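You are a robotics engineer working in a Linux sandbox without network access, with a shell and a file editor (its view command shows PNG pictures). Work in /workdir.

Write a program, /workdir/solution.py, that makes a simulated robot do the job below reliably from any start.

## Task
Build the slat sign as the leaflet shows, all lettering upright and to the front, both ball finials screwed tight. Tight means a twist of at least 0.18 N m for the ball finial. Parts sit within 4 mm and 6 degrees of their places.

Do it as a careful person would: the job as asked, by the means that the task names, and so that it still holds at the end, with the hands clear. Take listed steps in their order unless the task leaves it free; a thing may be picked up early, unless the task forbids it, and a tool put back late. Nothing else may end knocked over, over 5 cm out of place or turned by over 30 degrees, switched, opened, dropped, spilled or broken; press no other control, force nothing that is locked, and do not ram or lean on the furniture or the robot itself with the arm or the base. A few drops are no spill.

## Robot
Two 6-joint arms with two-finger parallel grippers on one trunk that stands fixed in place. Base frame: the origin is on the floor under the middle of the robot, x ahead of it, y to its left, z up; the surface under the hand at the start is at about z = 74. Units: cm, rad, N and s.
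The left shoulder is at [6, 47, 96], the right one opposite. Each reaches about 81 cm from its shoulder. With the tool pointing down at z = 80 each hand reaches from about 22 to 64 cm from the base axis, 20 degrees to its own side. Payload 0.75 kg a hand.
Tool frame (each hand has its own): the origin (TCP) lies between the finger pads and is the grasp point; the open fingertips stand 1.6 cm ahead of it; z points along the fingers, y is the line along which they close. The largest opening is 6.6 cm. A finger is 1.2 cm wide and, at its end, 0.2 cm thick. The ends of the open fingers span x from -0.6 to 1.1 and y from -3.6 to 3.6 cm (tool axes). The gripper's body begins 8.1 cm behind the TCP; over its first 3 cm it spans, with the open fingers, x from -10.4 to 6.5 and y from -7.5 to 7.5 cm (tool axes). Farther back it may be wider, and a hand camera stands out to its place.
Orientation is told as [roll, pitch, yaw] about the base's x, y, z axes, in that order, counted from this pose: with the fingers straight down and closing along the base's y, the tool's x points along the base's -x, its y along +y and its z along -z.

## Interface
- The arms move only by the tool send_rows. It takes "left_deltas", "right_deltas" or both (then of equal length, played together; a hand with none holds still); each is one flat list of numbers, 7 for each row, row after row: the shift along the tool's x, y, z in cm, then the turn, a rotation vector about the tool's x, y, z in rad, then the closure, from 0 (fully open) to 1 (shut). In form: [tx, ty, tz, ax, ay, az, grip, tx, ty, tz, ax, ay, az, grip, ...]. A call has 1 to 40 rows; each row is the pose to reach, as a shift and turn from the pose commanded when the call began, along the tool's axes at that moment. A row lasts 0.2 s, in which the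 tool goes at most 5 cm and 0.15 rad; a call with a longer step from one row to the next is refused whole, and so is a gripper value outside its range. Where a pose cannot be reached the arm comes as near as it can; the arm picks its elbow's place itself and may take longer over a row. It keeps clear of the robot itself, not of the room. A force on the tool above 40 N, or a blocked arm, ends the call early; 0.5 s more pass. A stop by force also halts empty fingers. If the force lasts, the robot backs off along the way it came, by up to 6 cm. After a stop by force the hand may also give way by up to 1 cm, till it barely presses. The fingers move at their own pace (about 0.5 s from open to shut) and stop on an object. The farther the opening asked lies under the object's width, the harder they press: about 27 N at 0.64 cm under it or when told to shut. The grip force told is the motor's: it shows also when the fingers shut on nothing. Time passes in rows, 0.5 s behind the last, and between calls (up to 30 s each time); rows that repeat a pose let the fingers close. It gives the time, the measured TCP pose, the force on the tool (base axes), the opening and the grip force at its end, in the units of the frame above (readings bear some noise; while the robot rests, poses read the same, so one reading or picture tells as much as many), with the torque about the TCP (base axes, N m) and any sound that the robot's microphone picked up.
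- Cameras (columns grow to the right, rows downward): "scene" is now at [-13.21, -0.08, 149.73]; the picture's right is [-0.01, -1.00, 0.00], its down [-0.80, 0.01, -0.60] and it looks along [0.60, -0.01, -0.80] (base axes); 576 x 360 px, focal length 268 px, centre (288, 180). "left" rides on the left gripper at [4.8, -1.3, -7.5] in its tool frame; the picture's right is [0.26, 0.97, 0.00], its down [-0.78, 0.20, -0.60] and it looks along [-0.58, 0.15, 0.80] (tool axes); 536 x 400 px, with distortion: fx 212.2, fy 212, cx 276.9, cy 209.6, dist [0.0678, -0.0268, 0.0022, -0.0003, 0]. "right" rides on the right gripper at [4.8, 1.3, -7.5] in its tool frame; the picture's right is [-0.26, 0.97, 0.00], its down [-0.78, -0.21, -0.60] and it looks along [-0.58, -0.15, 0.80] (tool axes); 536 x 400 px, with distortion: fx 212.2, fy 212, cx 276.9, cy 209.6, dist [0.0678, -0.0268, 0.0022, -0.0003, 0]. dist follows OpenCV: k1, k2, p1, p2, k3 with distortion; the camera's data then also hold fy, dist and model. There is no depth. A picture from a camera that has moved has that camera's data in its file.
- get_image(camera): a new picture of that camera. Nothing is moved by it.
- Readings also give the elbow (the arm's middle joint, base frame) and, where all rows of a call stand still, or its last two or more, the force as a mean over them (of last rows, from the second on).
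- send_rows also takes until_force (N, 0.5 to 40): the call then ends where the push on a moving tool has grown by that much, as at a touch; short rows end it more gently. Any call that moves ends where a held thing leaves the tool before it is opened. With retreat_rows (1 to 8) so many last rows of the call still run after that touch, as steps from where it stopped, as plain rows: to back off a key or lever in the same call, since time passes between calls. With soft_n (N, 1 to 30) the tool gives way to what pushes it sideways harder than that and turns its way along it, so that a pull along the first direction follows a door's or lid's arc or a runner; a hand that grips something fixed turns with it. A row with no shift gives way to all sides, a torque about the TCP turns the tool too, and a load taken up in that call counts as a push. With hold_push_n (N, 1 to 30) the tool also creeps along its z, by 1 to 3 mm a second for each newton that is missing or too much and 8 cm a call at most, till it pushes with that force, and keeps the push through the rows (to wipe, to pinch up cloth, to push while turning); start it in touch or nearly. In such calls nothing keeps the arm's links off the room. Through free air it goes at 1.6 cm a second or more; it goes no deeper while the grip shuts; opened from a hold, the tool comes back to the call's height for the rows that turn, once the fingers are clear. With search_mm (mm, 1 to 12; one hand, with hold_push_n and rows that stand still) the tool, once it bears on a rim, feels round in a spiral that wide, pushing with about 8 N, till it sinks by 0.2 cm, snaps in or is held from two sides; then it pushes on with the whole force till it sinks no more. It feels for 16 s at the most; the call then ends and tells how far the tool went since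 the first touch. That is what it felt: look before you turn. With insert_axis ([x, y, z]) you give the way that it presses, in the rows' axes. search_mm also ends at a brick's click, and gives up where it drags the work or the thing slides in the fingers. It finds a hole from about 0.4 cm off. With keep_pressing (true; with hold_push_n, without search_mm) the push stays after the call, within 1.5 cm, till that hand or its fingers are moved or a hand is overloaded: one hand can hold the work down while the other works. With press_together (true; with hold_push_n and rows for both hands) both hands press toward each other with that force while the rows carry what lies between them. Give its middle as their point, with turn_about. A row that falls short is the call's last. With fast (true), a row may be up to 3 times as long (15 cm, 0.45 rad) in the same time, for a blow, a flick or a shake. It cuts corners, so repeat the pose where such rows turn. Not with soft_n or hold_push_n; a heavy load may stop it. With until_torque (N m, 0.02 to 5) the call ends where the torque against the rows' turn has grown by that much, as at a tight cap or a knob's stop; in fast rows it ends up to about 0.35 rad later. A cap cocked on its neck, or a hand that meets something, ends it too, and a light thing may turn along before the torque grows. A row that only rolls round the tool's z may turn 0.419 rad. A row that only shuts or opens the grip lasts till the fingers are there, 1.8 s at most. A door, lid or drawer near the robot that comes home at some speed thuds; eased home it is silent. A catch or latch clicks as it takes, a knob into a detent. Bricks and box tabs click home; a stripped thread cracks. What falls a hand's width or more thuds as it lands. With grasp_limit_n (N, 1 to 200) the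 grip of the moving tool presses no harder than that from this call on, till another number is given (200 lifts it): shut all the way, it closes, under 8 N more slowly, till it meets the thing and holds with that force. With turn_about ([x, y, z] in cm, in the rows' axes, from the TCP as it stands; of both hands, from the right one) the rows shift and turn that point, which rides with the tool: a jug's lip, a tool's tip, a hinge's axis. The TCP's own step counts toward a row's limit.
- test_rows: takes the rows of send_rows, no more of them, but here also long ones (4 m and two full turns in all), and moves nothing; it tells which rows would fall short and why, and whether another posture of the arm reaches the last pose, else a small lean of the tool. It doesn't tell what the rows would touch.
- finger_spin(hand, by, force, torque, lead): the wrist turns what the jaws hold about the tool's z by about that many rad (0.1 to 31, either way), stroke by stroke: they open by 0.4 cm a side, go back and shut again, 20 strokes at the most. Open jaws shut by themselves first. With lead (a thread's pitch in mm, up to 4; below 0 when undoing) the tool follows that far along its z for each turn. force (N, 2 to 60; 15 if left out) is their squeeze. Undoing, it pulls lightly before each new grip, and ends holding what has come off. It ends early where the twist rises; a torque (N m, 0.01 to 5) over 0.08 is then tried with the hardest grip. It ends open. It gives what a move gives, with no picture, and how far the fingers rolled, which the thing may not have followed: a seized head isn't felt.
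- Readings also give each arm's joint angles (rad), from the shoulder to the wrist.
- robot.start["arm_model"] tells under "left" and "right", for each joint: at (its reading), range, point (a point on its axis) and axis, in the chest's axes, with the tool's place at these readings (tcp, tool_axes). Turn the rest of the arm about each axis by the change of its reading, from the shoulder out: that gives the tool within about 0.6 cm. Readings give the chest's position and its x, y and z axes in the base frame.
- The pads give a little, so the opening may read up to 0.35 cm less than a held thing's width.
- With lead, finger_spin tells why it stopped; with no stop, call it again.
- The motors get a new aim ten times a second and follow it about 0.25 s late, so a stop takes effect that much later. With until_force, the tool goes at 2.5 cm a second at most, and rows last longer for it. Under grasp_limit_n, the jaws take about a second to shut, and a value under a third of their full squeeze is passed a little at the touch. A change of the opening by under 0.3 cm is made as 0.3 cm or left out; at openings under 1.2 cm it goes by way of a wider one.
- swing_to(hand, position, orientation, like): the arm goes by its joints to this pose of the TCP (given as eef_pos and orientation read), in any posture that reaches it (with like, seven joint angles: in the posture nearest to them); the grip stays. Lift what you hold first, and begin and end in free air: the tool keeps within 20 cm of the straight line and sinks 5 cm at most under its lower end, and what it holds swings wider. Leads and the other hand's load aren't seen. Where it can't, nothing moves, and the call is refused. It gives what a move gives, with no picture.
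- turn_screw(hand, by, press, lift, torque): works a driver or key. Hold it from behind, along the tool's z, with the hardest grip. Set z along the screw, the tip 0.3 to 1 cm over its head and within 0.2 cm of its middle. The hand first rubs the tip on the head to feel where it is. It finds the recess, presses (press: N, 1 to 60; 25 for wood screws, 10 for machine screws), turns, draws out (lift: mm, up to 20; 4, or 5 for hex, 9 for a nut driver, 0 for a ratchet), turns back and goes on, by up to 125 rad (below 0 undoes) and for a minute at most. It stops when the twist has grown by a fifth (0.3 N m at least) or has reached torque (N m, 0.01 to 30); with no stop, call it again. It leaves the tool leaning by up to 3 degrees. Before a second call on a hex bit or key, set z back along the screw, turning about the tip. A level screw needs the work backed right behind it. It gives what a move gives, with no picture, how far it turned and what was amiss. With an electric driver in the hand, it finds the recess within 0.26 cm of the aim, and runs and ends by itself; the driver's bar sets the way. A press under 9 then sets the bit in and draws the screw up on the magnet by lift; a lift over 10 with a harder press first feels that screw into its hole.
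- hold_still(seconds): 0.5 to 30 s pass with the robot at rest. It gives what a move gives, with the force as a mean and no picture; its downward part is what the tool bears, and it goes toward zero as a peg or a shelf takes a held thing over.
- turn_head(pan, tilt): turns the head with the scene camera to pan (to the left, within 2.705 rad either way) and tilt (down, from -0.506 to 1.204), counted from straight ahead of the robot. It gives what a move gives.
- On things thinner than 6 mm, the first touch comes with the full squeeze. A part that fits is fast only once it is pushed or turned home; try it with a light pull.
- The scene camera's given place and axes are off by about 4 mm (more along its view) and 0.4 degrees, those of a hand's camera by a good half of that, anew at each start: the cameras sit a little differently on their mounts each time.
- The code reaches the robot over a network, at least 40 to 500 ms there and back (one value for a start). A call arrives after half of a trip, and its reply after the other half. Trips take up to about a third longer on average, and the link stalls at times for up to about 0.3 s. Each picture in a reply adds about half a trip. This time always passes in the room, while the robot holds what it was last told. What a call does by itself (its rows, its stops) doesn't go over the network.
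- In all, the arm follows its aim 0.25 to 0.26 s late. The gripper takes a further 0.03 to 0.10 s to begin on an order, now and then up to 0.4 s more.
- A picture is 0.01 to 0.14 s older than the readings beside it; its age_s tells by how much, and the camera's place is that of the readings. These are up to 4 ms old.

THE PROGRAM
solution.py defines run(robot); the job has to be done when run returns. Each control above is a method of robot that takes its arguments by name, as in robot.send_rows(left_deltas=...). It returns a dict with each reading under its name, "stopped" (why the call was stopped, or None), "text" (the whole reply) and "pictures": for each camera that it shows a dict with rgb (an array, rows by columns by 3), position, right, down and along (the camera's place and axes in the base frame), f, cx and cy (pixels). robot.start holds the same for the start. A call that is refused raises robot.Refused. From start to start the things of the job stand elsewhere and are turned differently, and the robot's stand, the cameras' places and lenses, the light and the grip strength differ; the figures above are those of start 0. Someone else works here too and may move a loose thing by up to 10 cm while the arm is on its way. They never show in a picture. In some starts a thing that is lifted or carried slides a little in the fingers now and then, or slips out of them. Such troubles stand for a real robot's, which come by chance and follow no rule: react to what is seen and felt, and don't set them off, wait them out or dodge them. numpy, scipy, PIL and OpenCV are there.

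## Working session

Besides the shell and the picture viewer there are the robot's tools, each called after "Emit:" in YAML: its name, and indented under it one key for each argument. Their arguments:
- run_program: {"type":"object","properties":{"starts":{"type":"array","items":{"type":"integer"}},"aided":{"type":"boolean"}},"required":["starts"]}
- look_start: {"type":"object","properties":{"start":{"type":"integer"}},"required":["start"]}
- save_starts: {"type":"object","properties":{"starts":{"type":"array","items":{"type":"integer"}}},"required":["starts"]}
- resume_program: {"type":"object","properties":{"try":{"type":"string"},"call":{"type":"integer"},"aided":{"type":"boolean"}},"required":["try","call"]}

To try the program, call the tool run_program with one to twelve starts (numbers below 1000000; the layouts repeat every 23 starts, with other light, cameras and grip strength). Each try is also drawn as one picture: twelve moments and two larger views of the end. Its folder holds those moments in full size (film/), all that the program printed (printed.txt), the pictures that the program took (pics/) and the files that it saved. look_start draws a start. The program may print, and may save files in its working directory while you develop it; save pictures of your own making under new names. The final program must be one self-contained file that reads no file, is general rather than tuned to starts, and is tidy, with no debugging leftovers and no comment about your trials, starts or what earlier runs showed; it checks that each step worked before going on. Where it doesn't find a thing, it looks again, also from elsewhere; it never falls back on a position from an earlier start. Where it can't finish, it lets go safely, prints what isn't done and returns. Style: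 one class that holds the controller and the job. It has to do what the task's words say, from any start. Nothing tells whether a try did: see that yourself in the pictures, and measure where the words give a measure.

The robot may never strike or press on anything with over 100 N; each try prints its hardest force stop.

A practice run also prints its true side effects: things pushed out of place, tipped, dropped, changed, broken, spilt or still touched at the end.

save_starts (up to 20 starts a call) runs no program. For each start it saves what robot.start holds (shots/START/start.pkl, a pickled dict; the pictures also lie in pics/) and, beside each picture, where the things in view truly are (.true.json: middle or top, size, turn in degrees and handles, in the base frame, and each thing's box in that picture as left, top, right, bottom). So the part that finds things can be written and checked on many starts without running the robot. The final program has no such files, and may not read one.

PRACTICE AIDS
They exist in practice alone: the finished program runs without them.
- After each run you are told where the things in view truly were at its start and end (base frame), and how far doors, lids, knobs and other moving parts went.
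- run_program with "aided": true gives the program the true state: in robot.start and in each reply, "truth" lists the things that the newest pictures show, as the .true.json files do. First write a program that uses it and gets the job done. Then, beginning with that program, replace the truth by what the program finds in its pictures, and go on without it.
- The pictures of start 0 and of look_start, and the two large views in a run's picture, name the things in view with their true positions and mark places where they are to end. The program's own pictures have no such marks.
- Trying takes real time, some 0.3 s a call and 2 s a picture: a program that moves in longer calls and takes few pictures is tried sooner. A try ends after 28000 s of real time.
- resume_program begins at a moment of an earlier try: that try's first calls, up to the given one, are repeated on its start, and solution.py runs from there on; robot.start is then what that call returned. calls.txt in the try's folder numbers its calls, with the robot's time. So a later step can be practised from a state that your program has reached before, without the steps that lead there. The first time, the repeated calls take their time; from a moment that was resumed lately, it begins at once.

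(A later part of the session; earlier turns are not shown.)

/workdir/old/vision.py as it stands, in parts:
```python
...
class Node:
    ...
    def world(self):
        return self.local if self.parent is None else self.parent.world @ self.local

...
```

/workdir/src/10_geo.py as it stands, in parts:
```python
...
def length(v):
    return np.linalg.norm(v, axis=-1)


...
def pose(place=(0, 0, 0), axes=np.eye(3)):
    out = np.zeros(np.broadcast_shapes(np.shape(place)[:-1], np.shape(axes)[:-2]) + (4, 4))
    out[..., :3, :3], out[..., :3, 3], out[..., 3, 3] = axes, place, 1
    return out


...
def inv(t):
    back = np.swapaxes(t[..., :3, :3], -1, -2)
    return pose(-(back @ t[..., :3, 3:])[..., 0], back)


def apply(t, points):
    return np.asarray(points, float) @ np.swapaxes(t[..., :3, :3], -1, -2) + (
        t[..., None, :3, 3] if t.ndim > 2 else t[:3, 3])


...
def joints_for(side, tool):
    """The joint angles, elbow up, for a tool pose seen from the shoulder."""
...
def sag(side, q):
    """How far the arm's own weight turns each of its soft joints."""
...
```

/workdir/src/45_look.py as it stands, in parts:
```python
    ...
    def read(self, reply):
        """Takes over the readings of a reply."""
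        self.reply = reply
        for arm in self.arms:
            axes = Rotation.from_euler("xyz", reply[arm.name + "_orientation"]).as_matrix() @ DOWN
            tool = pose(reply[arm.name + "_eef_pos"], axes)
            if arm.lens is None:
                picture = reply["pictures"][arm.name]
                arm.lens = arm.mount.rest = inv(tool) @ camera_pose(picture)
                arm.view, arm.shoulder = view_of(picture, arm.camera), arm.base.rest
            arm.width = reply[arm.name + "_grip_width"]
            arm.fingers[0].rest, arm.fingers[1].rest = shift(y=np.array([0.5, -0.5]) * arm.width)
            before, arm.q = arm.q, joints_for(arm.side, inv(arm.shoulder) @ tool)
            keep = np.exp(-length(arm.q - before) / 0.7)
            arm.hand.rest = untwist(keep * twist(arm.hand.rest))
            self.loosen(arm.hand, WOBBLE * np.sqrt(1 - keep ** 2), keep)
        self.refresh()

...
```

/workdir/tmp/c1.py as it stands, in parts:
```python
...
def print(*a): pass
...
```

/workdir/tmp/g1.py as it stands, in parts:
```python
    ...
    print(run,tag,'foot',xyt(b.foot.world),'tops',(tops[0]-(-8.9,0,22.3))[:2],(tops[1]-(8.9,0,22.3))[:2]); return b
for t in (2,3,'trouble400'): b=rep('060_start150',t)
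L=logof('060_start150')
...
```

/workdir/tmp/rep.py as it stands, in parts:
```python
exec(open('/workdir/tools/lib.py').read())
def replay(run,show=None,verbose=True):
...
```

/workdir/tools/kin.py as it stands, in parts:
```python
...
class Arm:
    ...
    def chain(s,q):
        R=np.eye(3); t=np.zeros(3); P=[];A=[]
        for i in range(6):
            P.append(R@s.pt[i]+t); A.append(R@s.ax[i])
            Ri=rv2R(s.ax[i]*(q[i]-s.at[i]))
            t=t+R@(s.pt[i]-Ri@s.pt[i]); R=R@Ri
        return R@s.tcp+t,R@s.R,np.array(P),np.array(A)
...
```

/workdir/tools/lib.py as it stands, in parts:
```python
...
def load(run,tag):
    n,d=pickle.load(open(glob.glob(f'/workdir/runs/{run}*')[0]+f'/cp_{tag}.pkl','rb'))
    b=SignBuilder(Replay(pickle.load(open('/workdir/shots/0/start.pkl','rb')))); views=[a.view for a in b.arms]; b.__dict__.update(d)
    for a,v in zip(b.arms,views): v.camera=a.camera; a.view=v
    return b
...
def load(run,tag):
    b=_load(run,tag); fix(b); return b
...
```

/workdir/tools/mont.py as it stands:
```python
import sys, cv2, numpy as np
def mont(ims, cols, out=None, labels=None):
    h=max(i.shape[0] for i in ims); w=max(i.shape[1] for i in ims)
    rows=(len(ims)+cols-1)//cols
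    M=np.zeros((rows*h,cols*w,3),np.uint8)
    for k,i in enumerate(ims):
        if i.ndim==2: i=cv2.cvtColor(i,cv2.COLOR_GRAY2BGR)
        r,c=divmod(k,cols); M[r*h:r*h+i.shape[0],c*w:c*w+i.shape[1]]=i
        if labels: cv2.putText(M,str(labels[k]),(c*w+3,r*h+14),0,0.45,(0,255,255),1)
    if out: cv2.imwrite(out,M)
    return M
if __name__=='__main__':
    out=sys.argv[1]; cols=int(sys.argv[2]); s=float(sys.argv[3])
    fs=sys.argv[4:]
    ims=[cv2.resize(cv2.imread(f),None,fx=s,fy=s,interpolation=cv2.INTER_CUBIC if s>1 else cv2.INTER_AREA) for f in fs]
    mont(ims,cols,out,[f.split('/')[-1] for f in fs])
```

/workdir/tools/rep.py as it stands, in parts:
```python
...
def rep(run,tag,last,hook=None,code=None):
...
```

```bash
cd /workdir && grep -v option runs/059_start148/dbg.txt | cut -c1-200 | grep -B16 -A3 "TROUBLE the green"; grep -B8 -A3 "down .-0.3, -3.6, 12.3" runs/056_start121/dbg.txt | cut -c1-200; cat > tmp/g5.py <<'E'
import sys; sys.path.insert(0,'/workdir/tools')
from rep import *
np.set_printoptions(precision=3,suppress=True,linewidth=200)
def hook(b,G,r):
    inner=b.send
    def send(arm,aims):
        if r.k in(381,382):
            J=lambda a:G['joints_for'](arm.side,a)
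            np.set_printoptions(precision=1)
            rest=J(np.array([arm.aim,*aims])); rest=rest+G['sag'](arm.side,rest)-arm.drag[:,0]
            print('drag',arm.drag.T*1e3); q=arm.q.copy()
            for x in rest:
                q=np.clip(q,x-arm.drag[:,1],x+arm.drag[:,1]); T=G['inv'](b.foot.world)@arm.base.world@G['chain'](arm.side,q+arm.offsets)[6]@G['inv'](arm.joints.world)@arm.held.world
                print((x-arm.q)*1e3, G['apply'](T,[[-8.4,0,0],[8.4,0,0]]).ravel()*10)
        return inner(arm,aims)
    b.send=send
    G['print']=lambda *a:None
rep('060_start150',3,384,hook)
E
python tmp/g5.py
```

```text
   path [-0.06  0.07  0.21] [0.0, -1.0, 2.1]
   path [-0.05  0.01  0.22] [-0.4, -1.0, 1.8]
   path [0.15 0.03 0.04] [3.0, -7.5, -0.9]
   path [ 0.15  0.07 -0.01] [-2.5, 2.7, -1.0]
   path [ 0.1   0.09 -0.03] [1.5, -4.2, 0.5]
   path [0.09 0.11 0.13] [0.4, -0.7, 3.2]
   suspect ['hand', 'hand', 'foot'] [146 167  79] [0.85 0.66 0.64] [0.85 0.88 0.69] [array([ 0.05, -0.04,  0.04, -0.  ,  0.  ,  0.  ]), array([-0.03,  0.01,  0.21,  0.  , -0.01,  0.  ]), array([ 0.02,
# 422 seen 3 [[-0.21, -0.14, 15.43], [-0.27, 0.15, 16.86]] [0.9  1.03 1.24] (3, array([0.85, 0.87, 0.69]), array([139, 167,  77]))
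in 2 [2.47 1.04]
# 425 send_rows STOPPED stopped in row 10 (left hand): the force on the tool passed its limit at 44 N (the readings are from after the stop); the commanded pose is now the measured one
down [-0.8, 2.9, 4.4] [[1.61, 0.02, 0.32], [1.51, 0.5, 2.14]]
# 427 hold_still the left wrist leant on something, up to 8 N
   suspect ['grasp'] [36  0 31] [0.23 0.   0.4 ] [0.77 0.   0.43] [array([-0.14,  0.02, -0.6 , -0.02, -0.45,  0.  ])]
   suspect ['hand', 'hand', 'foot'] [33  0 34] [0.67 0.   0.43] [0.58 0.   0.76] [array([ 0.19, -0.08, -0.05, -0.01,  0.  ,  0.02]), array([ 0.,  0.,  0.,  0.,  0., -0.]), array([ 0.17,  0.07,  0.  , 
# 428 seen 2 [[4.06, 0.67, 0.92], [0.96, 0.21, 10.65]] [2.59 1.12 2.36] (4, array([0.73, 0.  , 0.76]), array([46,  0, 36]))
home [[4.21, 0.71, -4.88], [1.1, 0.26, 4.85]]
# 428 TROUBLE the green slat stuck on its way
== checkpoint trouble428 call 428 cpu 96 MB 334
# 429 send_rows the left wrist leant on something, up to 9 N
   suspect ['hand', 'hand', 'foot'] [89 66 92 59] [0.1  0.41 0.47 0.24] [0.32 0.38 0.64 0.3 ] [array([-0.,  0.,  0., -0., -0., -0.]), array([ 0.05, -0.29,  0.16, -0.  , -0.  ,  0.02]), array([ 0.31, -
   path [-0.15 -0.1  -0.13] [0.8, 1.9, 1.3]
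   path [ 0.01 -0.03 -0.04] [2.9, 3.5, 0.7]
   path [-0.04 -0.15 -0.15] [0.6, 0.7, 2.9]
   path [ 0.04 -0.04 -0.05] [0.4, 2.4, 1.3]
   path [-0.06 -0.1  -0.16] [2.7, 7.5, 1.1]
   path [-0.12 -0.03 -0.01] [0.8, 2.7, 1.9]
# 448 seen 3 [[-0.24, -0.11, 16.52], [-0.29, -0.07, 17.8]] [1.81 1.03 0.85] (4, array([0.77, 0.67, 0.85]), array([ 62, 181, 149]))
in 1 [2.18 0.9 ]
down [-0.3, -3.6, 12.3] [[0.09, -0.15, 0.32], [0.09, -0.05, 0.34]]
# 453 seen 2 [[0.11, -0.16, 6.78], [0.11, -0.06, 6.86]] [2.3  0.65 1.35] (0, array([0.71, 0.56, 0.  ]), array([45,  4,  0]))
home [[0.1, -0.16, 0.28], [0.1, -0.06, 0.36]]
vantage [1.43 1.54] [2, 0, 40, 0, 18]
drag [[-1.2  1.3 -0.2  1.  -2.2  1.2]
 [ 6.2 11.6  8.2  1.   3.1  4.9]]
[-5.1  0.4  8.  -2.7  1.9 -7.4] [-84.7  -0.1 204.   83.    0.7 213.7]
[  7.   15.8  16.3  -2.  -13.3  -6.1] [-84.5  -0.4 199.7  83.2   0.6 209.1]
[  8.7  24.1  31.9  -3.8 -33.5  -8.5] [-84.4  -0.8 191.3  83.4   0.6 199.9]
[ 10.8  35.7  49.9  -6.  -58.3 -11.2] [-84.3  -0.8 180.7  83.6   0.7 188.2]
[ 12.9  48.5  66.5  -8.3 -83.  -13.6] [-84.1  -0.8 169.9  83.8   0.9 176.3]
[  15.    62.5   81.6  -10.5 -107.3  -15.8] [-84.   -0.9 159.1  83.9   1.  164.4]
[  17.2   77.5   95.3  -12.8 -131.3  -17.6] [-83.8  -0.9 148.1  84.1   1.1 152.4]
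[  19.3   93.5  107.3  -15.  -154.6  -19.2] [-83.7  -0.9 137.3  84.3   1.2 140.4]
[  21.4  110.3  117.8  -17.2 -177.3  -20.5] [-83.6  -1.  126.4  84.4   1.3 128.4]
[  23.5  127.8  126.8  -19.5 -199.2  -21.5] [-83.4  -1.  115.7  84.6   1.4 116.6]
[  24.6  138.1  131.1  -20.8 -211.2  -21.9] [-83.3  -1.  109.7  84.7   1.5 110. ]
[  25.3  144.1  133.6  -21.6 -218.2  -21.9] [-83.3  -1.1 106.1  84.7   1.5 106.1]
[  25.3  144.1  133.6  -21.6 -218.2  -21.9] [-83.3  -1.1 106.1  84.7   1.5 106.1]
drag [[-1.5  4.  -1.7 -0.1  0.4  2.8]
 [ 6.  13.2  7.3  1.6  1.5  3.8]]
[ 5.3 20.6  4.7 -3.2  3.2 -2.7] [-82.6  -1.  106.6  85.4   1.  107.6]
[  7.1  30.9 -29.8  -8.6  26.4   7.3] [-81.5  -0.2 108.3  86.5   1.1 107.5]
[  7.   34.8 -26.   -7.1  19.    4.8] [-81.1   0.1 106.4  86.9   1.5 105.6]
[  6.9  38.9 -22.6  -5.6  11.7   2.2] [-80.3   0.8 104.3  87.7   2.4 103.9]
[  6.9  38.9 -22.6  -5.6  11.7   2.2] [-80.3   0.8 104.3  87.7   2.4 103.9]
```

```bash
cd /workdir && cat > tmp/g6.py <<'E'
import sys; sys.path.insert(0,'/workdir/tools')
from rep import *
out=[]
def hook(b,G,r):
    inner=b.slide
    def slide(arm,step,point=None,pace=0.5,free=True):
        p=arm.hand.world[:3,3] if point is None else point
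        d=dict(run=run,k=r.k,side=arm.side,q=arm.q.copy(),aim=arm.aim.copy(),drag=arm.drag.copy(),off=arm.offsets.copy(),base=arm.base.world.copy(),step=np.array(step),point=p.copy(),pace=pace,free=free,who=sys._getframe(1).f_code.co_name)
        d['short']=inner(arm,step,point,pace,free); d['q1']=arm.q.copy(); out.append(d); return d['short']
    b.slide=slide
    G['print']=lambda *a:None
for a in sys.argv[2:]:
    run,tag,last=a.split(':'); rep(run,tag,int(last),hook); print(run,len(out),flush=True)
pickle.dump(out,open(f'/workdir/tmp/slides{sys.argv[1]}.pkl','wb'))
E
(timeout 550 python tmp/g6.py A 060_start150:haul:390 060_start157:haul:438 060_start151:15:1780 > tmp/a.txt 2>&1 &) ; timeout 550 python tmp/g6.py B 060_start161:11:1100 060_start161:15:1730 060_start154:haul:450; sleep 5; cat tmp/a.txt
```

```text
060_start161 49
060_start161 139
060_start154 221
060_start150 57
060_start157 145
060_start151 223
```

```bash
cd /workdir && cat > tmp/g7.py <<'E'
import sys; sys.path.insert(0,'/workdir/tools')
from lib import *
S=[SimpleNamespace(**d) for f in 'AB' for d in pickle.load(open(f'/workdir/tmp/slides{f}.pkl','rb'))]
def old(s,N=50,tr=False):
    start=s.q; local=apply(inv(s.base@chain(s.side,start+s.off)[6]),s.point)
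    count=int(length(s.step)/s.pace)+1; steps=np.outer(np.r_[1:count+1,count]/count,s.step)
    aims=pose(s.aim[:3,3]+steps,s.aim[:3,:3]); lag=sag(s.side,joints_for(s.side,aims))-s.drag[:,0]
    for i in range(N):
        rests=joints_for(s.side,aims)+lag; q=np.clip(start,rests-s.drag[:,1],rests+s.drag[:,1])
        tools=s.base@chain(s.side,q+s.off)[:,6]; e=s.point+steps-apply(tools,[local])[:,0]
        if tr: builtins.print(i,e[-1],(rests[-1]-start)*1e3)
        aims[:,:3,3]+=0.7*np.clip(e,-.3,.3)
    return e,aims,q
import builtins
if __name__=='__main__':
    R=np.array([(length(old(s)[0][-1]),length(old(s)[0]).max(),length(s.short),length(s.short[:2]),length(s.step)) for s in S])
    for who in sorted({s.who for s in S}):
        m=np.array([s.who==who for s in S]); bad=R[:,0]>0.04
        builtins.print(who,m.sum(),'unconverged',(m&bad).sum(),'any row',(m&(R[:,1]>.04)).sum(),'median short conv',np.median(R[m&~bad,2:4],0),'unconv',np.median(R[m&bad][:,[0,2,3]],0) if (m&bad).any() else '')
    s,=[s for s in S if s.run.endswith('150') and s.k==382]; old(s,30,True)
E
python tmp/g7.py
```

```text
close_on 33 unconverged 0 any row 0 median short conv [0.17 0.1 ] unconv 
enter 2 unconverged 0 any row 0 median short conv [0.14 0.1 ] unconv 
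let_go 18 unconverged 0 any row 0 median short conv [0.14 0.08] unconv 
regrip 4 unconverged 0 any row 0 median short conv [0.15 0.14] unconv 
seat 18 unconverged 0 any row 0 median short conv [0.18 0.08] unconv 
settle 310 unconverged 4 any row 4 median short conv [0.13 0.08] unconv [0.06 0.09 0.04]
take 21 unconverged 0 any row 0 median short conv [0.3  0.08] unconv 
thread 38 unconverged 0 any row 0 median short conv [0.12 0.08] unconv 
0 [-0.   -0.13  0.33] [  5.3   32.59  15.88   1.67 -19.24 -10.55]
1 [-0.01 -0.03  0.11] [  6.3   32.13   9.06  -0.21 -12.48  -6.92]
2 [ 0.01 -0.01  0.04] [  6.63  31.65   7.03  -0.84 -10.13  -5.69]
3 [ 0.02 -0.03  0.04] [ 6.56 31.62  6.02 -1.04 -9.11 -5.42]
4 [ 0.04 -0.06  0.07] [ 6.49 32.08  4.09 -1.32 -7.68 -5.  ]
5 [ 0.08 -0.12  0.14] [ 6.4  33.12  0.43 -1.84 -5.14 -4.21]
6 [ 0.12 -0.22  0.26] [ 6.32 35.17 -6.57 -2.84 -0.34 -2.64]
7 [ 0.01 -0.05  0.1 ] [  6.42  38.58 -18.96  -4.69   8.3    0.46]
8 [-0.   -0.01  0.03] [  6.67  38.82 -21.82  -5.29  10.77   1.6 ]
9 [-0.   -0.    0.01] [  6.8   38.78 -22.52  -5.48  11.45   1.99]
10 [-0. -0.  0.] [  6.86  38.74 -22.68  -5.53  11.62   2.11]
11 [-0. -0.  0.] [  6.88  38.72 -22.71  -5.55  11.67   2.16]
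12 [-0. -0.  0.] [  6.89  38.71 -22.71  -5.56  11.68   2.17]
13 [-0. -0.  0.] [  6.89  38.71 -22.71  -5.56  11.68   2.18]
14 [-0. -0.  0.] [  6.89  38.7  -22.71  -5.56  11.68   2.18]
15 [-0. -0.  0.] [  6.89  38.7  -22.71  -5.56  11.68   2.18]
16 [-0.  0.  0.] [  6.89  38.7  -22.71  -5.56  11.68   2.18]
17 [-0.  0.  0.] [  6.89  38.7  -22.71  -5.56  11.68   2.18]
18 [-0.  0.  0.] [  6.89  38.7  -22.71  -5.56  11.68   2.18]
19 [-0.  0.  0.] [  6.89  38.7  -22.71  -5.56  11.68   2.18]
20 [-0.  0.  0.] [  6.89  38.7  -22.71  -5.56  11.68   2.18]
21 [-0.  0.  0.] [  6.89  38.7  -22.71  -5.56  11.68   2.18]
22 [-0.  0.  0.] [  6.89  38.7  -22.71  -5.56  11.68   2.18]
23 [-0.  0.  0.] [  6.89  38.7  -22.71  -5.56  11.68   2.18]
24 [-0.  0.  0.] [  6.89  38.7  -22.71  -5.56  11.68   2.18]
25 [-0.  0.  0.] [  6.89  38.7  -22.71  -5.56  11.68   2.18]
26 [-0.  0. -0.] [  6.89  38.7  -22.71  -5.56  11.68   2.18]
27 [-0.  0. -0.] [  6.89  38.7  -22.71  -5.56  11.68   2.18]
28 [-0.  0. -0.] [  6.89  38.7  -22.71  -5.56  11.68   2.18]
29 [-0.  0. -0.] [  6.89  38.7  -22.71  -5.56  11.68   2.18]
```

```bash
cd /workdir && wc -l src/*.py && cat src/50_move.py src/57_handle.py
```

```text
    72 src/00_head.py
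   137 src/10_geo.py
   203 src/20_shapes.py
    68 src/25_holds.py
   251 src/30_vision.py
   207 src/40_frames.py
   288 src/45_look.py
   241 src/50_move.py
   111 src/55_find.py
   194 src/57_handle.py
   120 src/60_haul.py
   448 src/70_job.py
  2340 total
    # --------------------------------------------------------------------------------- moving

    def posture(self, arm, tools):
        """The joint readings at which the hand truly is at these poses."""
        return joints_for(arm.side, inv(arm.base.world) @ tools @ inv(arm.hand.rest)) - arm.offsets

    def clearance(self, arm, q, ignore=(), width=None):
        """How much room the arm and its load have in each of these postures."""
        frames = arm.base.world @ chain(arm.side, np.reshape(q, (-1, 6)) + arm.offsets)
        spare = np.array([0, 0, 0, 1])
        half = (arm.width if width is None else width) / 2
        balls = [finger.shape.balls + (0, side * half, 0, 0)
                 for finger, side in zip(arm.fingers, (1, -1))]
        balls.append(arm.hand.shape.balls + 0.3 * spare)
        if arm.held and not among(arm.held, ignore):
            load, place = arm.held.shape.balls, inv(arm.hand.world) @ arm.held.world
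            balls.append(np.c_[apply(place, load[:, :3]), load[:, 3]])
        balls, forearm = np.concatenate(balls), arm.links[1].shape.balls + spare
        points = np.concatenate([apply(frames[:, 6], balls[:, :3]),
                                 apply(frames[:, 2], forearm[:, :3])], 1)
        things = self.things(but=[*arm.body, *arm.other.body, arm.held, *ignore])
        limbs = [node for node in arm.other.body if not among(node, ignore)]
        room = np.minimum(gaps(points, things), gaps(points, limbs) - 1.5)
        return (room - np.r_[balls[:, 3], forearm[:, 3]]).min(1)

    def choose(self, arm, paths, costs, need=0.1, enough=1.0, count=1, stretch=0.0, **options):
        """The cheapest of these joint paths that are in reach and have room, as {index: cost}."""
        reach = leeway(paths).min(1) + stretch
        costs = costs + 600 * np.maximum(0.2 - reach, 0) ** 2
        order = np.flatnonzero((reach > 0) & (np.abs(np.diff(paths, axis=1)) < 0.6).all((1, 2)))
        order, totals = order[np.argsort(costs[order])], {}
        for batch in np.array_split(order, len(order) // 60 + 1):
            if not len(batch) or (np.array([*totals.values()]) <= costs[batch[0]]).sum() >= count:
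                break
            room = self.clearance(arm, paths[batch], **options).reshape(len(batch), -1).min(1)
            totals.update({i: costs[i] + 10 * max(1 - r / enough, 0)
                           for i, r in zip(batch, room) if r > need})
        return {i: totals[i] for i in sorted(totals, key=totals.get)[:count]}

    def route(self, arm, goal, margin):
        """Joint postures that lead to a goal through free air, or None."""
        ends = np.array([arm.q, goal])
        tools = (arm.base.world @ chain(arm.side, ends + arm.offsets))[:, 6]
        ups, backs = grid([0, 5, 12, 22], [0, 5, 12])
        lifts = self.posture(arm, shift(z=ups[1:]) @ tools[:, None] @ shift(z=-backs[1:]))
        strays = (ends[0] + self.random.random((120, 1)) * (ends[1] - ends[0])
                  + self.random.normal(size=(120, 6)) * (0.3, 0.3, 0.3, 0.4, 0.4, 0.5)
                  - (0, 0.25, 0.1, 0, 0, 0))
        stops = np.concatenate([lifts.reshape(-1, 6), strays])
        stops = stops[leeway(stops) > 0]
        stops = np.concatenate([ends, stops[self.clearance(arm, stops) > 1.5]])
        spans = length((stops[:, None] - stops) * LEVERS)
        tight = self.clearance(arm, ends)

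        def free(a, b):
            way = np.linspace(stops[a], stops[b], int(spans[a, b] / 1.2) + 2)
            need = (tight + 0.12 * length((way[:, None] - ends) * LEVERS)).min(1).clip(max=margin)
            return all((self.clearance(arm, way[k]) > need[k] - 0.15).all()
                       for k in (slice(len(way) // 2 % 5, None, 5), slice(None)))

        queue, done = [(0.0, 0.0, [0])], set()
        for _ in range(1500):
            while queue and queue[0][2][-1] in done:
                heapq.heappop(queue)
            if not queue:
                break
            _, cost, way = heapq.heappop(queue)
            if len(way) == 1 or free(*way[-2:]):
                if way[-1] == 1:
                    return stops[way]
                done.add(way[-1])
                for stop in set(range(len(stops))) - done:
                    total = cost + spans[way[-1], stop] + 3
                    heapq.heappush(queue, (total + 1.3 * spans[stop, 1], total, way + [stop]))
        return None

    def send_rows(self, arm, steps):
        """Sends shifts and turns of the tool; tells whether the arm went all the way."""
        rows = np.c_[steps, np.full(len(steps), arm.closure)]
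        self.read(self.robot.send_rows(**{arm.name + "_deltas": rows.ravel().tolist()}))
        stopped, short = self.reply["stopped"], "out of reach" in self.reply["text"]
        arm.aim = chain(arm.side, arm.q)[6] if stopped else arm.aim @ untwist(steps[-1])
        if short:
            self.anchor(arm, self.aims(arm, arm.q, 0))
        if arm.held and arm.width < arm.hold.width / 2:
            self.lose(arm)
        self.stops += bool(stopped)
        require(not stopped or self.stops < 2, "a hand keeps meeting something")
        return not (stopped or short)

    def send(self, arm, aims):
        """Commands these poses, seen from the shoulder; tells whether nothing stopped the arm."""
        require(leeway(joints_for(arm.side, aims)).min() > -0.07, "a move is out of reach")
        rows = [arm.aim]
        for aim in aims:
            step = length(twist(inv(rows[-1]) @ aim).reshape(2, 3)) / (4.5, 0.14)
            rows += list(between(rows[-1], aim, np.linspace(0, 1, int(step.max()) + 2)[1:]))
        for batch in np.array_split(rows[1:], len(rows) // 40 + 1):
            if not self.send_rows(arm, twist(inv(arm.aim) @ batch)):
                return False
        return True

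    def lose(self, arm):
        """Breaks off when a part has slipped out. Over its rack or its place, it may drop in."""
        part, arm.held = arm.held, None
        parent, rest = part.home
        if parent and length((parent.world @ rest - part.world)[:2, 3]) < 2:
            self.put(part, rest, [0.3, 0.1, 0.1, 0.1, 0.02, 0.02], parent)
        else:
            self.put(part, part.world, 0)
            part.known = False
        raise RuntimeError(f"the {part.name} slipped out")

    def aims(self, arm, q, heading=None, force=0 * Z, point=TIP):
        """The poses to command for these joint angles, with sag and friction made good.

        The joints are to move with this heading, and a point of the tool is to bear a force.
        """
        frames = arm.base.world @ chain(arm.side, q + arm.offsets)
        moment = np.cross(apply(frames[..., 6, :, :], [point])[..., 0, :], force)
        wrench = np.concatenate([force + 0 * moment, moment], -1)
        lead = GIVE * np.einsum("...ja,...a->...j", joint_screws(arm.side, frames), wrench) / 100
        heading = np.clip(lead / 0.003, -1, 1) if heading is None else heading
        lead += arm.drag[:, 0] + heading * arm.drag[:, 1] - sag(arm.side, q)
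        return chain(arm.side, q + lead)[..., 6, :, :]

    def follow(self, arm, way, pace=2.6, force=0 * Z):
        """Moves through these postures, `pace` cm a row, with the fingertips bearing this force."""
        start = arm.q
        way = np.concatenate([[start], np.reshape(way, (-1, 6))])
        marks = np.r_[0, np.cumsum(length(np.diff(way, axis=0) * LEVERS) + 1e-9)]
        shares = np.linspace(0, 1, int(1.25 * marks[-1] / pace) + 2)
        shares = np.interp(np.r_[shares, 1], [0, 0.12, 0.85, 1], [0, 0.06, 0.94, 1])
        path = np.stack([np.interp(shares * marks[-1], marks, joint) for joint in way.T], 1)
        steps = np.diff(path, axis=0)
        steps[-1] = steps[-2]
        heading = np.clip(steps * len(steps) / 0.003, -1, 1)
        done = self.send(arm, self.aims(arm, path[1:], heading, force))
        if done and not force.any():
            self.learn_drag(arm, start, heading[-1], arm.aim)
        return done

    def slide(self, arm, step, point=None, pace=0.5, free=True):
        """Shifts a point that rides with the hand; returns by how much it fell short.

        The aim is not turned, which keeps the wrist steady. A joint stays put till its aim leaves
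        a band of friction, so the aims are sought at which such joints take the point there.
        """
        point = arm.hand.world[:3, 3] if point is None else point
        start, local = arm.q, apply(inv(arm.joints.world), point)
        count = int(length(step) / pace) + 1
        steps = np.outer(np.r_[1:count + 1, count] / count, step)
        aims = pose(arm.aim[:3, 3] + steps, arm.aim[:3, :3])
        lag = sag(arm.side, joints_for(arm.side, aims)) - arm.drag[:, 0]
        for _ in range(50):
            rests = joints_for(arm.side, aims) + lag
            q = np.clip(start, rests - arm.drag[:, 1], rests + arm.drag[:, 1])
            tools = arm.base.world @ chain(arm.side, q + arm.offsets)[:, 6]
            aims[:, :3, 3] += 0.7 * np.clip(point + steps - apply(tools, [local])[:, 0], -0.3, 0.3)
        ending = [aims[-1], aims[-1], self.eased(arm, aims[-1], q[-1])]
        if self.send(arm, np.array([*aims, *ending]) if free else aims) and free:
            self.learn_drag(arm, start, np.sign(arm.q - start), aims[-1])
        return point + step - apply(arm.joints.world, local)

    def eased(self, arm, aim, q):
        """Shifts an aim so that joints at these angles lie deep in their bands and stay put."""
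        *shifted, now = joints_for(arm.side, pose(0.1 * np.eye(4, 3)) @ aim)
        lags, weights = now + sag(arm.side, q) - arm.drag[:, 0] - q, arm.drag[:, 1] ** -0.5
        step = np.linalg.lstsq(((now - shifted) * weights).T, lags * weights, rcond=None)[0]
        return pose(0.1 * step) @ aim

    def learn_drag(self, arm, start, heading, aim):
        """Updates each joint's steady lag and its band of friction after a move in free air."""
        change = min(1.0, length(arm.q - start) / 0.6)
        arm.drag_cov += np.diag([1.5e-3, 1e-3]) ** 2 * (change + 0.1)
        lags = joints_for(arm.side, aim) + sag(arm.side, arm.q) - arm.q
        for j, (steady, band) in enumerate(arm.drag):
            slid = abs(arm.q[j] - start[j]) > 0.003 and abs(heading[j]) > 0.9
            if slid or abs(lags[j] - steady) > band:
                row = np.array([1, np.sign(heading[j] if slid else lags[j] - steady)])
                gain = arm.drag_cov[j] @ row / (row @ arm.drag_cov[j] @ row + 2e-3 ** 2)
                arm.drag[j] += gain * np.clip(lags[j] - row @ arm.drag[j], -0.008, 0.008)
                arm.drag_cov[j] -= np.outer(gain, row @ arm.drag_cov[j])
        arm.drag[:, 1] = arm.drag[:, 1].clip(0.5 * STICKING, 2 * STICKING)

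    def press(self, arm, force, point=None):
        """Draws the aim ahead till a point on the hand bears this force; returns how it moved."""
        point = apply(arm.hand.world, TIP) if point is None else point
        local = apply(inv(arm.joints.world), point)
        aim = self.aims(arm, arm.q, None, force, local)
        self.send(arm, between(arm.aim, aim, [0.3, 0.6, 0.85, 1, 1]))
        return apply(arm.joints.world, local) - point

    def steer(self, arm, tool, pace=1.0):
        """Moves the hand straight to a pose."""
        way = self.posture(arm, between(arm.hand.world, tool, np.linspace(0, 1, 9)[1:]))
        return self.follow(arm, way, pace)

    def settle(self, arm, node, goal, points, within=0.05, tilt=0.03, tries=8):
        """Brings the hand, or the part in it, to a pose in free air; mostly these points count."""
        for left in range(tries, 0, -1):
            places = apply(node.world, points)
            misses = apply(goal, points) - places
            step, sideways = misses.mean(0), length(misses[:, :2]).max()
            turned = (length(twist(inv(node.world) @ goal)[3:]) > tilt * (1 + 0.3 * (tries - left))
                      or length((misses - step)[:, :2]).max() > 0.9 * within)
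            if not turned and sideways < within and abs(step[2]) < 3 * within:
                return
            if turned and left > 2:
                self.steer(arm, goal @ inv(node.world) @ arm.hand.world)
            else:
                self.slide(arm, step, places.mean(0))

    def roll(self, arm, angle):
        """Turns the wrist alone, about the tool's z; tells whether nothing stopped it."""
        angles = np.linspace(0, angle, int(abs(angle) / 0.4) + 2)[1:]
        return self.send_rows(arm, np.outer(angles, np.eye(6)[5]))

    def travel(self, arm, goal, margin=2.0):
        """Goes to a posture by a free way; tells whether it got there."""
        way = self.route(arm, goal, margin) if leeway(goal) > -0.04 else None
        return way is not None and self.follow(arm, way[1:], 1.3 * margin)

    def park(self, arm):
        """Draws an arm back to its own side, out of the head's view of the work."""
        goal = self.posture(arm, pose((24, 52 * arm.side, 107), DOWN))
        return length(goal - arm.q) < 0.15 or any(self.travel(arm, goal, m) for m in (2, 1, 0.4))

    def anchor(self, arm, aim):
        """Sends an arm to an aim by its joints, which also makes its commanded pose known."""
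        arm.aim, tool = aim, arm.shoulder @ aim
        self.read(self.robot.swing_to(
            hand=arm.name, position=tool[:3, 3].tolist(),
            orientation=Rotation.from_matrix(tool[:3, :3] @ DOWN).as_euler("xyz").tolist(),
            like=np.insert(joints_for(arm.side, aim), 2, 0).tolist()))

    def grip(self, arm, width):
        """Sets the fingers' opening; 0 shuts them with full force."""
        arm.closure = 1 - width / OPEN
        self.send_rows(arm, np.zeros((2, 6)))


    # ------------------------------------------------------------------------ taking the parts

    def hover(self, arm, tool, distance):
        """Goes to about this far behind a tool pose."""
        inward = unit((arm.base.world - tool)[:3, 3] * (1, 1, 0))
        draw, rise = grid([0, 2, 4, 7], [0, 3, -2])
        tools = pose(np.outer(draw, inward) + np.outer(rise, Z)) @ tool @ shift(z=-distance)
        postures = self.posture(arm, tools)
        return any(self.travel(arm, postures[i]) for i in self.choose(
            arm, postures[:, None], draw + np.abs(rise), 0.3, count=3, ignore=[self.surroundings]))

    def come_near(self, arm, part, tool, opening):
        """Nears a part in two stages, and checks at each that it is still there."""
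        self.part = part
        self.park(arm.other)
        self.grip(arm, opening)
        self.unsettle(lineage(part)[-1], 0.5 * NUDGE)
        for distance in (11, 4.5):
            require(self.hover(arm, tool(), distance), f"there is no way to the {part.name}")
            seen = self.shows(self.picture(arm), part)
            print('#', self.robot.n(), 'near' if seen else 'NOT SEEN', part.name, distance, self.shares) #D
            require(seen, f"the {part.name} is not where it was")

    def placings(self, arm, part, ways, opening, seats, costs, rises, **options):
        """The cheapest of these seats and ways of holding at which a hand can set a part down.

        It returns {cost: (seat, way)}. The costs come as a row for each seat. Of very many
        pairs, only a sample is tried.
        """
        pairs = self.random.permutation(costs.size)[:30000]
        seat, way = np.divmod(pairs, len(ways))
        tools = seats[seat, None] @ ways[way]
        ups = shift(z=np.outer((rises + np.zeros(len(seats)))[seat], [0.15, 0.4, 0.7, 1]))
        paths = self.posture(arm, np.concatenate([tools, ups @ tools[:, 2:]], 1))
        best = self.choose(arm, paths, costs.ravel()[pairs], enough=0.6, width=opening,
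                           ignore=[part, *arm.other.body], **options)
        return {cost + 1e-9 * i: (seat[i], way[i]) for i, cost in best.items()}

    def plan(self, parts, seats, costs, rises, need=0.1):
        """The best (arm, part, hold, seat) to take one of these parts to a seat, or None.

        If there is no other way, the fingers may brush what lies beside the part.
        """
        options = {}
        for arm, part in itertools.product(self.arms, parts):
            for holds in part.holds:
                tools, opening = part.world @ holds.taken, holds.opening[0]
                tools = np.concatenate([tools, shift(z=holds.lift[0]) @ tools[:, 2:]], 1)
                takes = self.choose(
                    arm, self.posture(arm, tools), holds.cost, need, enough=0.3, count=200,
                    width=opening, ignore=[self.surroundings, *arm.other.body])
                if takes:
                    holds, totals = some(holds, [*takes]), np.add.outer(costs, [*takes.values()])
                    for cost, (seat, way) in self.placings(
                            arm, part, holds.held, opening, seats, totals, rises).items():
                        options[cost] = arm, part, some(holds, way), seats[seat]
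        if not options:
            return self.plan(parts, seats, costs, rises, -0.35) if need > 0 else None
        arm, part, hold, _ = options[min(options)]; self.cost = min(options); print('plan', part.name, arm.name, twist(hold.taken[2] @ pose(TIP)), min(options)) #D
        return options[min(options)]

    def seats_in_reach(self, arm, seats, costs, rises):
        """The best few of these seats for a held part, as it now lies in the hand."""
        part, hold = arm.held, arm.hold
        ways = hold.held @ inv(hold.held[2]) @ inv(part.world) @ arm.hand.world
        best = self.placings(arm, part, ways[None], hold.opening, seats, costs, rises,
                             need=-0.25, stretch=0.04, count=6)
        return [seat for seat, _ in best.values()]

    def close_on(self, arm, part, hold):
        """Goes the last bit to a part and grips it."""
        _, before, grasp = part.world @ hold.taken
        self.settle(arm, arm.hand, before, [TIP], 0.1)
        for _ in range(2):
            tip = apply(arm.hand.world, TIP)
            if not 0.15 < length(self.slide(arm, apply(grasp, TIP) - tip, tip)) < 0.8:
                break
        arm.hold = hold
        self.grip(arm, 0)
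        print('take', part.name, arm.name, 'short', apply(grasp, TIP) - apply(arm.hand.world, TIP), 'width', arm.width, self.reply[arm.name + '_grasp_force']) #D
        require(self.has_hold(arm), f"the fingers missed the {part.name}")

    def has_hold(self, arm):
        return abs(arm.width + 0.15 - arm.hold.width) < 0.4

    def take(self, arm, part, hold):
        """Grips a part and lifts it till it is seen to be clear of its place."""
        def lowest():
            return apply(part.world, part.shape.points)[:, 2].min()

        self.come_near(arm, part, lambda: part.world @ hold.taken[2], hold.opening)
        self.close_on(arm, part, hold)
        level, part.home = lowest() + hold.lift, (part.parent, part.rest)
        pads = hold.held[2] @ hold.pads
        off = twist(inv(part.world @ pads) @ arm.hand.world @ hold.pads) * (1, 0, 1, 0, 1, 0)
        self.put(arm.grasp, hold.pads, SLIP + hold.roll, arm.hand)
        self.put(part, inv(pads @ untwist(off)), 0, arm.grasp)
        arm.held = part
        for _ in range(3):
            if lowest() < level - 1:
                self.slide(arm, (level - lowest()) * Z, pace=0.8)
                self.look(arm, [part])
                print('#', self.robot.n(), 'held', arm.width, twist(arm.grasp.rest), self.shares) #D

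    def let_go(self, arm):
        """Opens the fingers and draws them off what they hold."""
        hold, arm.hold, arm.held = arm.hold, None, None
        self.grip(arm, hold.opening)
        self.slide(arm, arm.hand.world[:3, :3] @ (inv(hold.held[2]) @ hold.held[0])[:3, 3], pace=1)

    def draw_out(self, arm):
        """Raises a held part till it is clear, tilted if need be. If it cannot, it lets go."""
        part, (tilt, rise) = arm.held, grid([0, 0.15, -0.15, 0.3, -0.3], np.arange(25.0))
        tools = shift(z=rise) @ part.world @ turn(Y, tilt) @ inv(part.world) @ arm.hand.world
        best = self.choose(arm, self.posture(arm, tools)[:, None], rise + 40 * np.abs(tilt), 0.2,
                           stretch=0.04, ignore=[self.surroundings, *arm.other.body])
        if best:
            self.steer(arm, tools[min(best)])
        else:
            self.put(part, part.world, 0)
            part.known = False
            self.let_go(arm)

    def flaws(self, part, arms, places):
        """How far a part at these places is in the foot's way, or beyond these arms' easy reach."""
        points = apply(places, part.shape.balls[:, :3])
        spans = np.min([length((points.mean(1) - arm.base.world[:3, 3])[:, :2]) for arm in arms], 0)
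        return (np.maximum(22 - np.abs(points[..., 1] - SITE[1]).min(1), 0)
                + np.maximum(points[..., 0].max(1) - 46, 0) + np.maximum(spans - 50, 0)), spans

    def berths(self, part, arms, stances, need=1.8, worst=np.inf):
        """The free places on the table for a part in these stances, and their costs."""
        x, y, yaw = grid(np.arange(24, 50, 2.0), np.arange(-44, 42, 2.0), np.arange(12) * np.pi / 6)
        seats = np.concatenate(upright(x, y, TABLE, yaw) @ stances[:, None])
        room = gaps(apply(seats, part.shape.balls[:, :3]), self.obstacles(part)).min(1)
        flaws, spans = self.flaws(part, arms, seats)
        good = (room > need) & (flaws < worst)
        costs = 5 * flaws + 0.2 * spans * (flaws > 0) + 0.2 * np.maximum(32 - seats[:, 0, 3], 0)
        return seats[good], (costs - room.clip(max=6) - 3 * room.clip(max=3.2))[good]

    def set_down(self, arm, seats, costs):
        """Sets a held part down at one of these places."""
        part = arm.held
        grasp = inv(part.world) @ arm.hand.world
        reached = (seats[k] for k in self.seats_in_reach(arm, seats, costs, 3)
                   if self.travel(arm, self.posture(arm, shift(z=4) @ seats[k] @ grasp)))
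        seat = next(reached, None)
        require(seat is not None, f"there is no way to set the {part.name} down")
        self.look(arm, [part])
        self.settle(arm, part, shift(z=1) @ seat, [0 * Z], 0.4)
        self.slide(arm, ((seat - part.world)[2, 3] - 0.1) * Z, free=False)
        self.lay(part, part.world, 0.2)
        self.let_go(arm)
        print('set', part.name, xyt(seat), xyt(part.world)) #D
        require(self.shows(self.picture(arm), part), f"the {part.name} did not stay put")

    def move(self, part, seats, costs):
        """Takes a part to one of these places on the table."""
        self.part, plan = part, self.plan([part], seats, costs, 3)
        require(plan, f"no hand can take the {part.name}")
        self.take(*plan[:3])
        self.set_down(plan[0], seats, costs)

    def set_aside(self, part, arms):
        """Stands a part out of the foot's way, where one of these arms reaches it well.

        If no hand can take it all the way, it goes in stages.
        """
        self.empty_hands()
        for _ in range(6):
            worst = self.flaws(part, arms, part.world[None])[0] - 2
            seats, costs = self.berths(part, arms, part.stances[:1], 3.2, worst)
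            if not len(seats):
                return
            self.move(part, seats, costs)

    def empty_hands(self):
        """Puts down what the hands hold, in whatever stance they can, if need be on one end."""
        for arm, pitch in itertools.product(self.arms, (0, 0.4, -0.4, 0.8, -0.8)):
            if arm.held:
                rests = stances(arm.held.shape, turn(Y, pitch) @ arm.held.stances[:3])
                seats, costs = self.berths(arm.held, [arm], np.r_[rests, shift(z=1.2) @ rests])
                costs = costs + 20 * (seats[:, 2, 3] - seats[:, 2, 2])
                if self.seats_in_reach(arm, seats, costs, 3):
                    self.set_down(arm, seats, costs)
        require(len(self.free_arms()) == 2, "there is no place to put a part down")

    def clear_way(self):
        """Sets the rail aside, and each finial on the side of the arm that is to screw it on."""
        self.finials.sort(key=lambda part: -part.world[1, 3])
        self.persist(self.set_aside, self.rail, self.arms)
        self.persist(self.set_aside, self.finials[1], [self.right])
        self.persist(self.set_aside, self.finials[0], [self.left])
```

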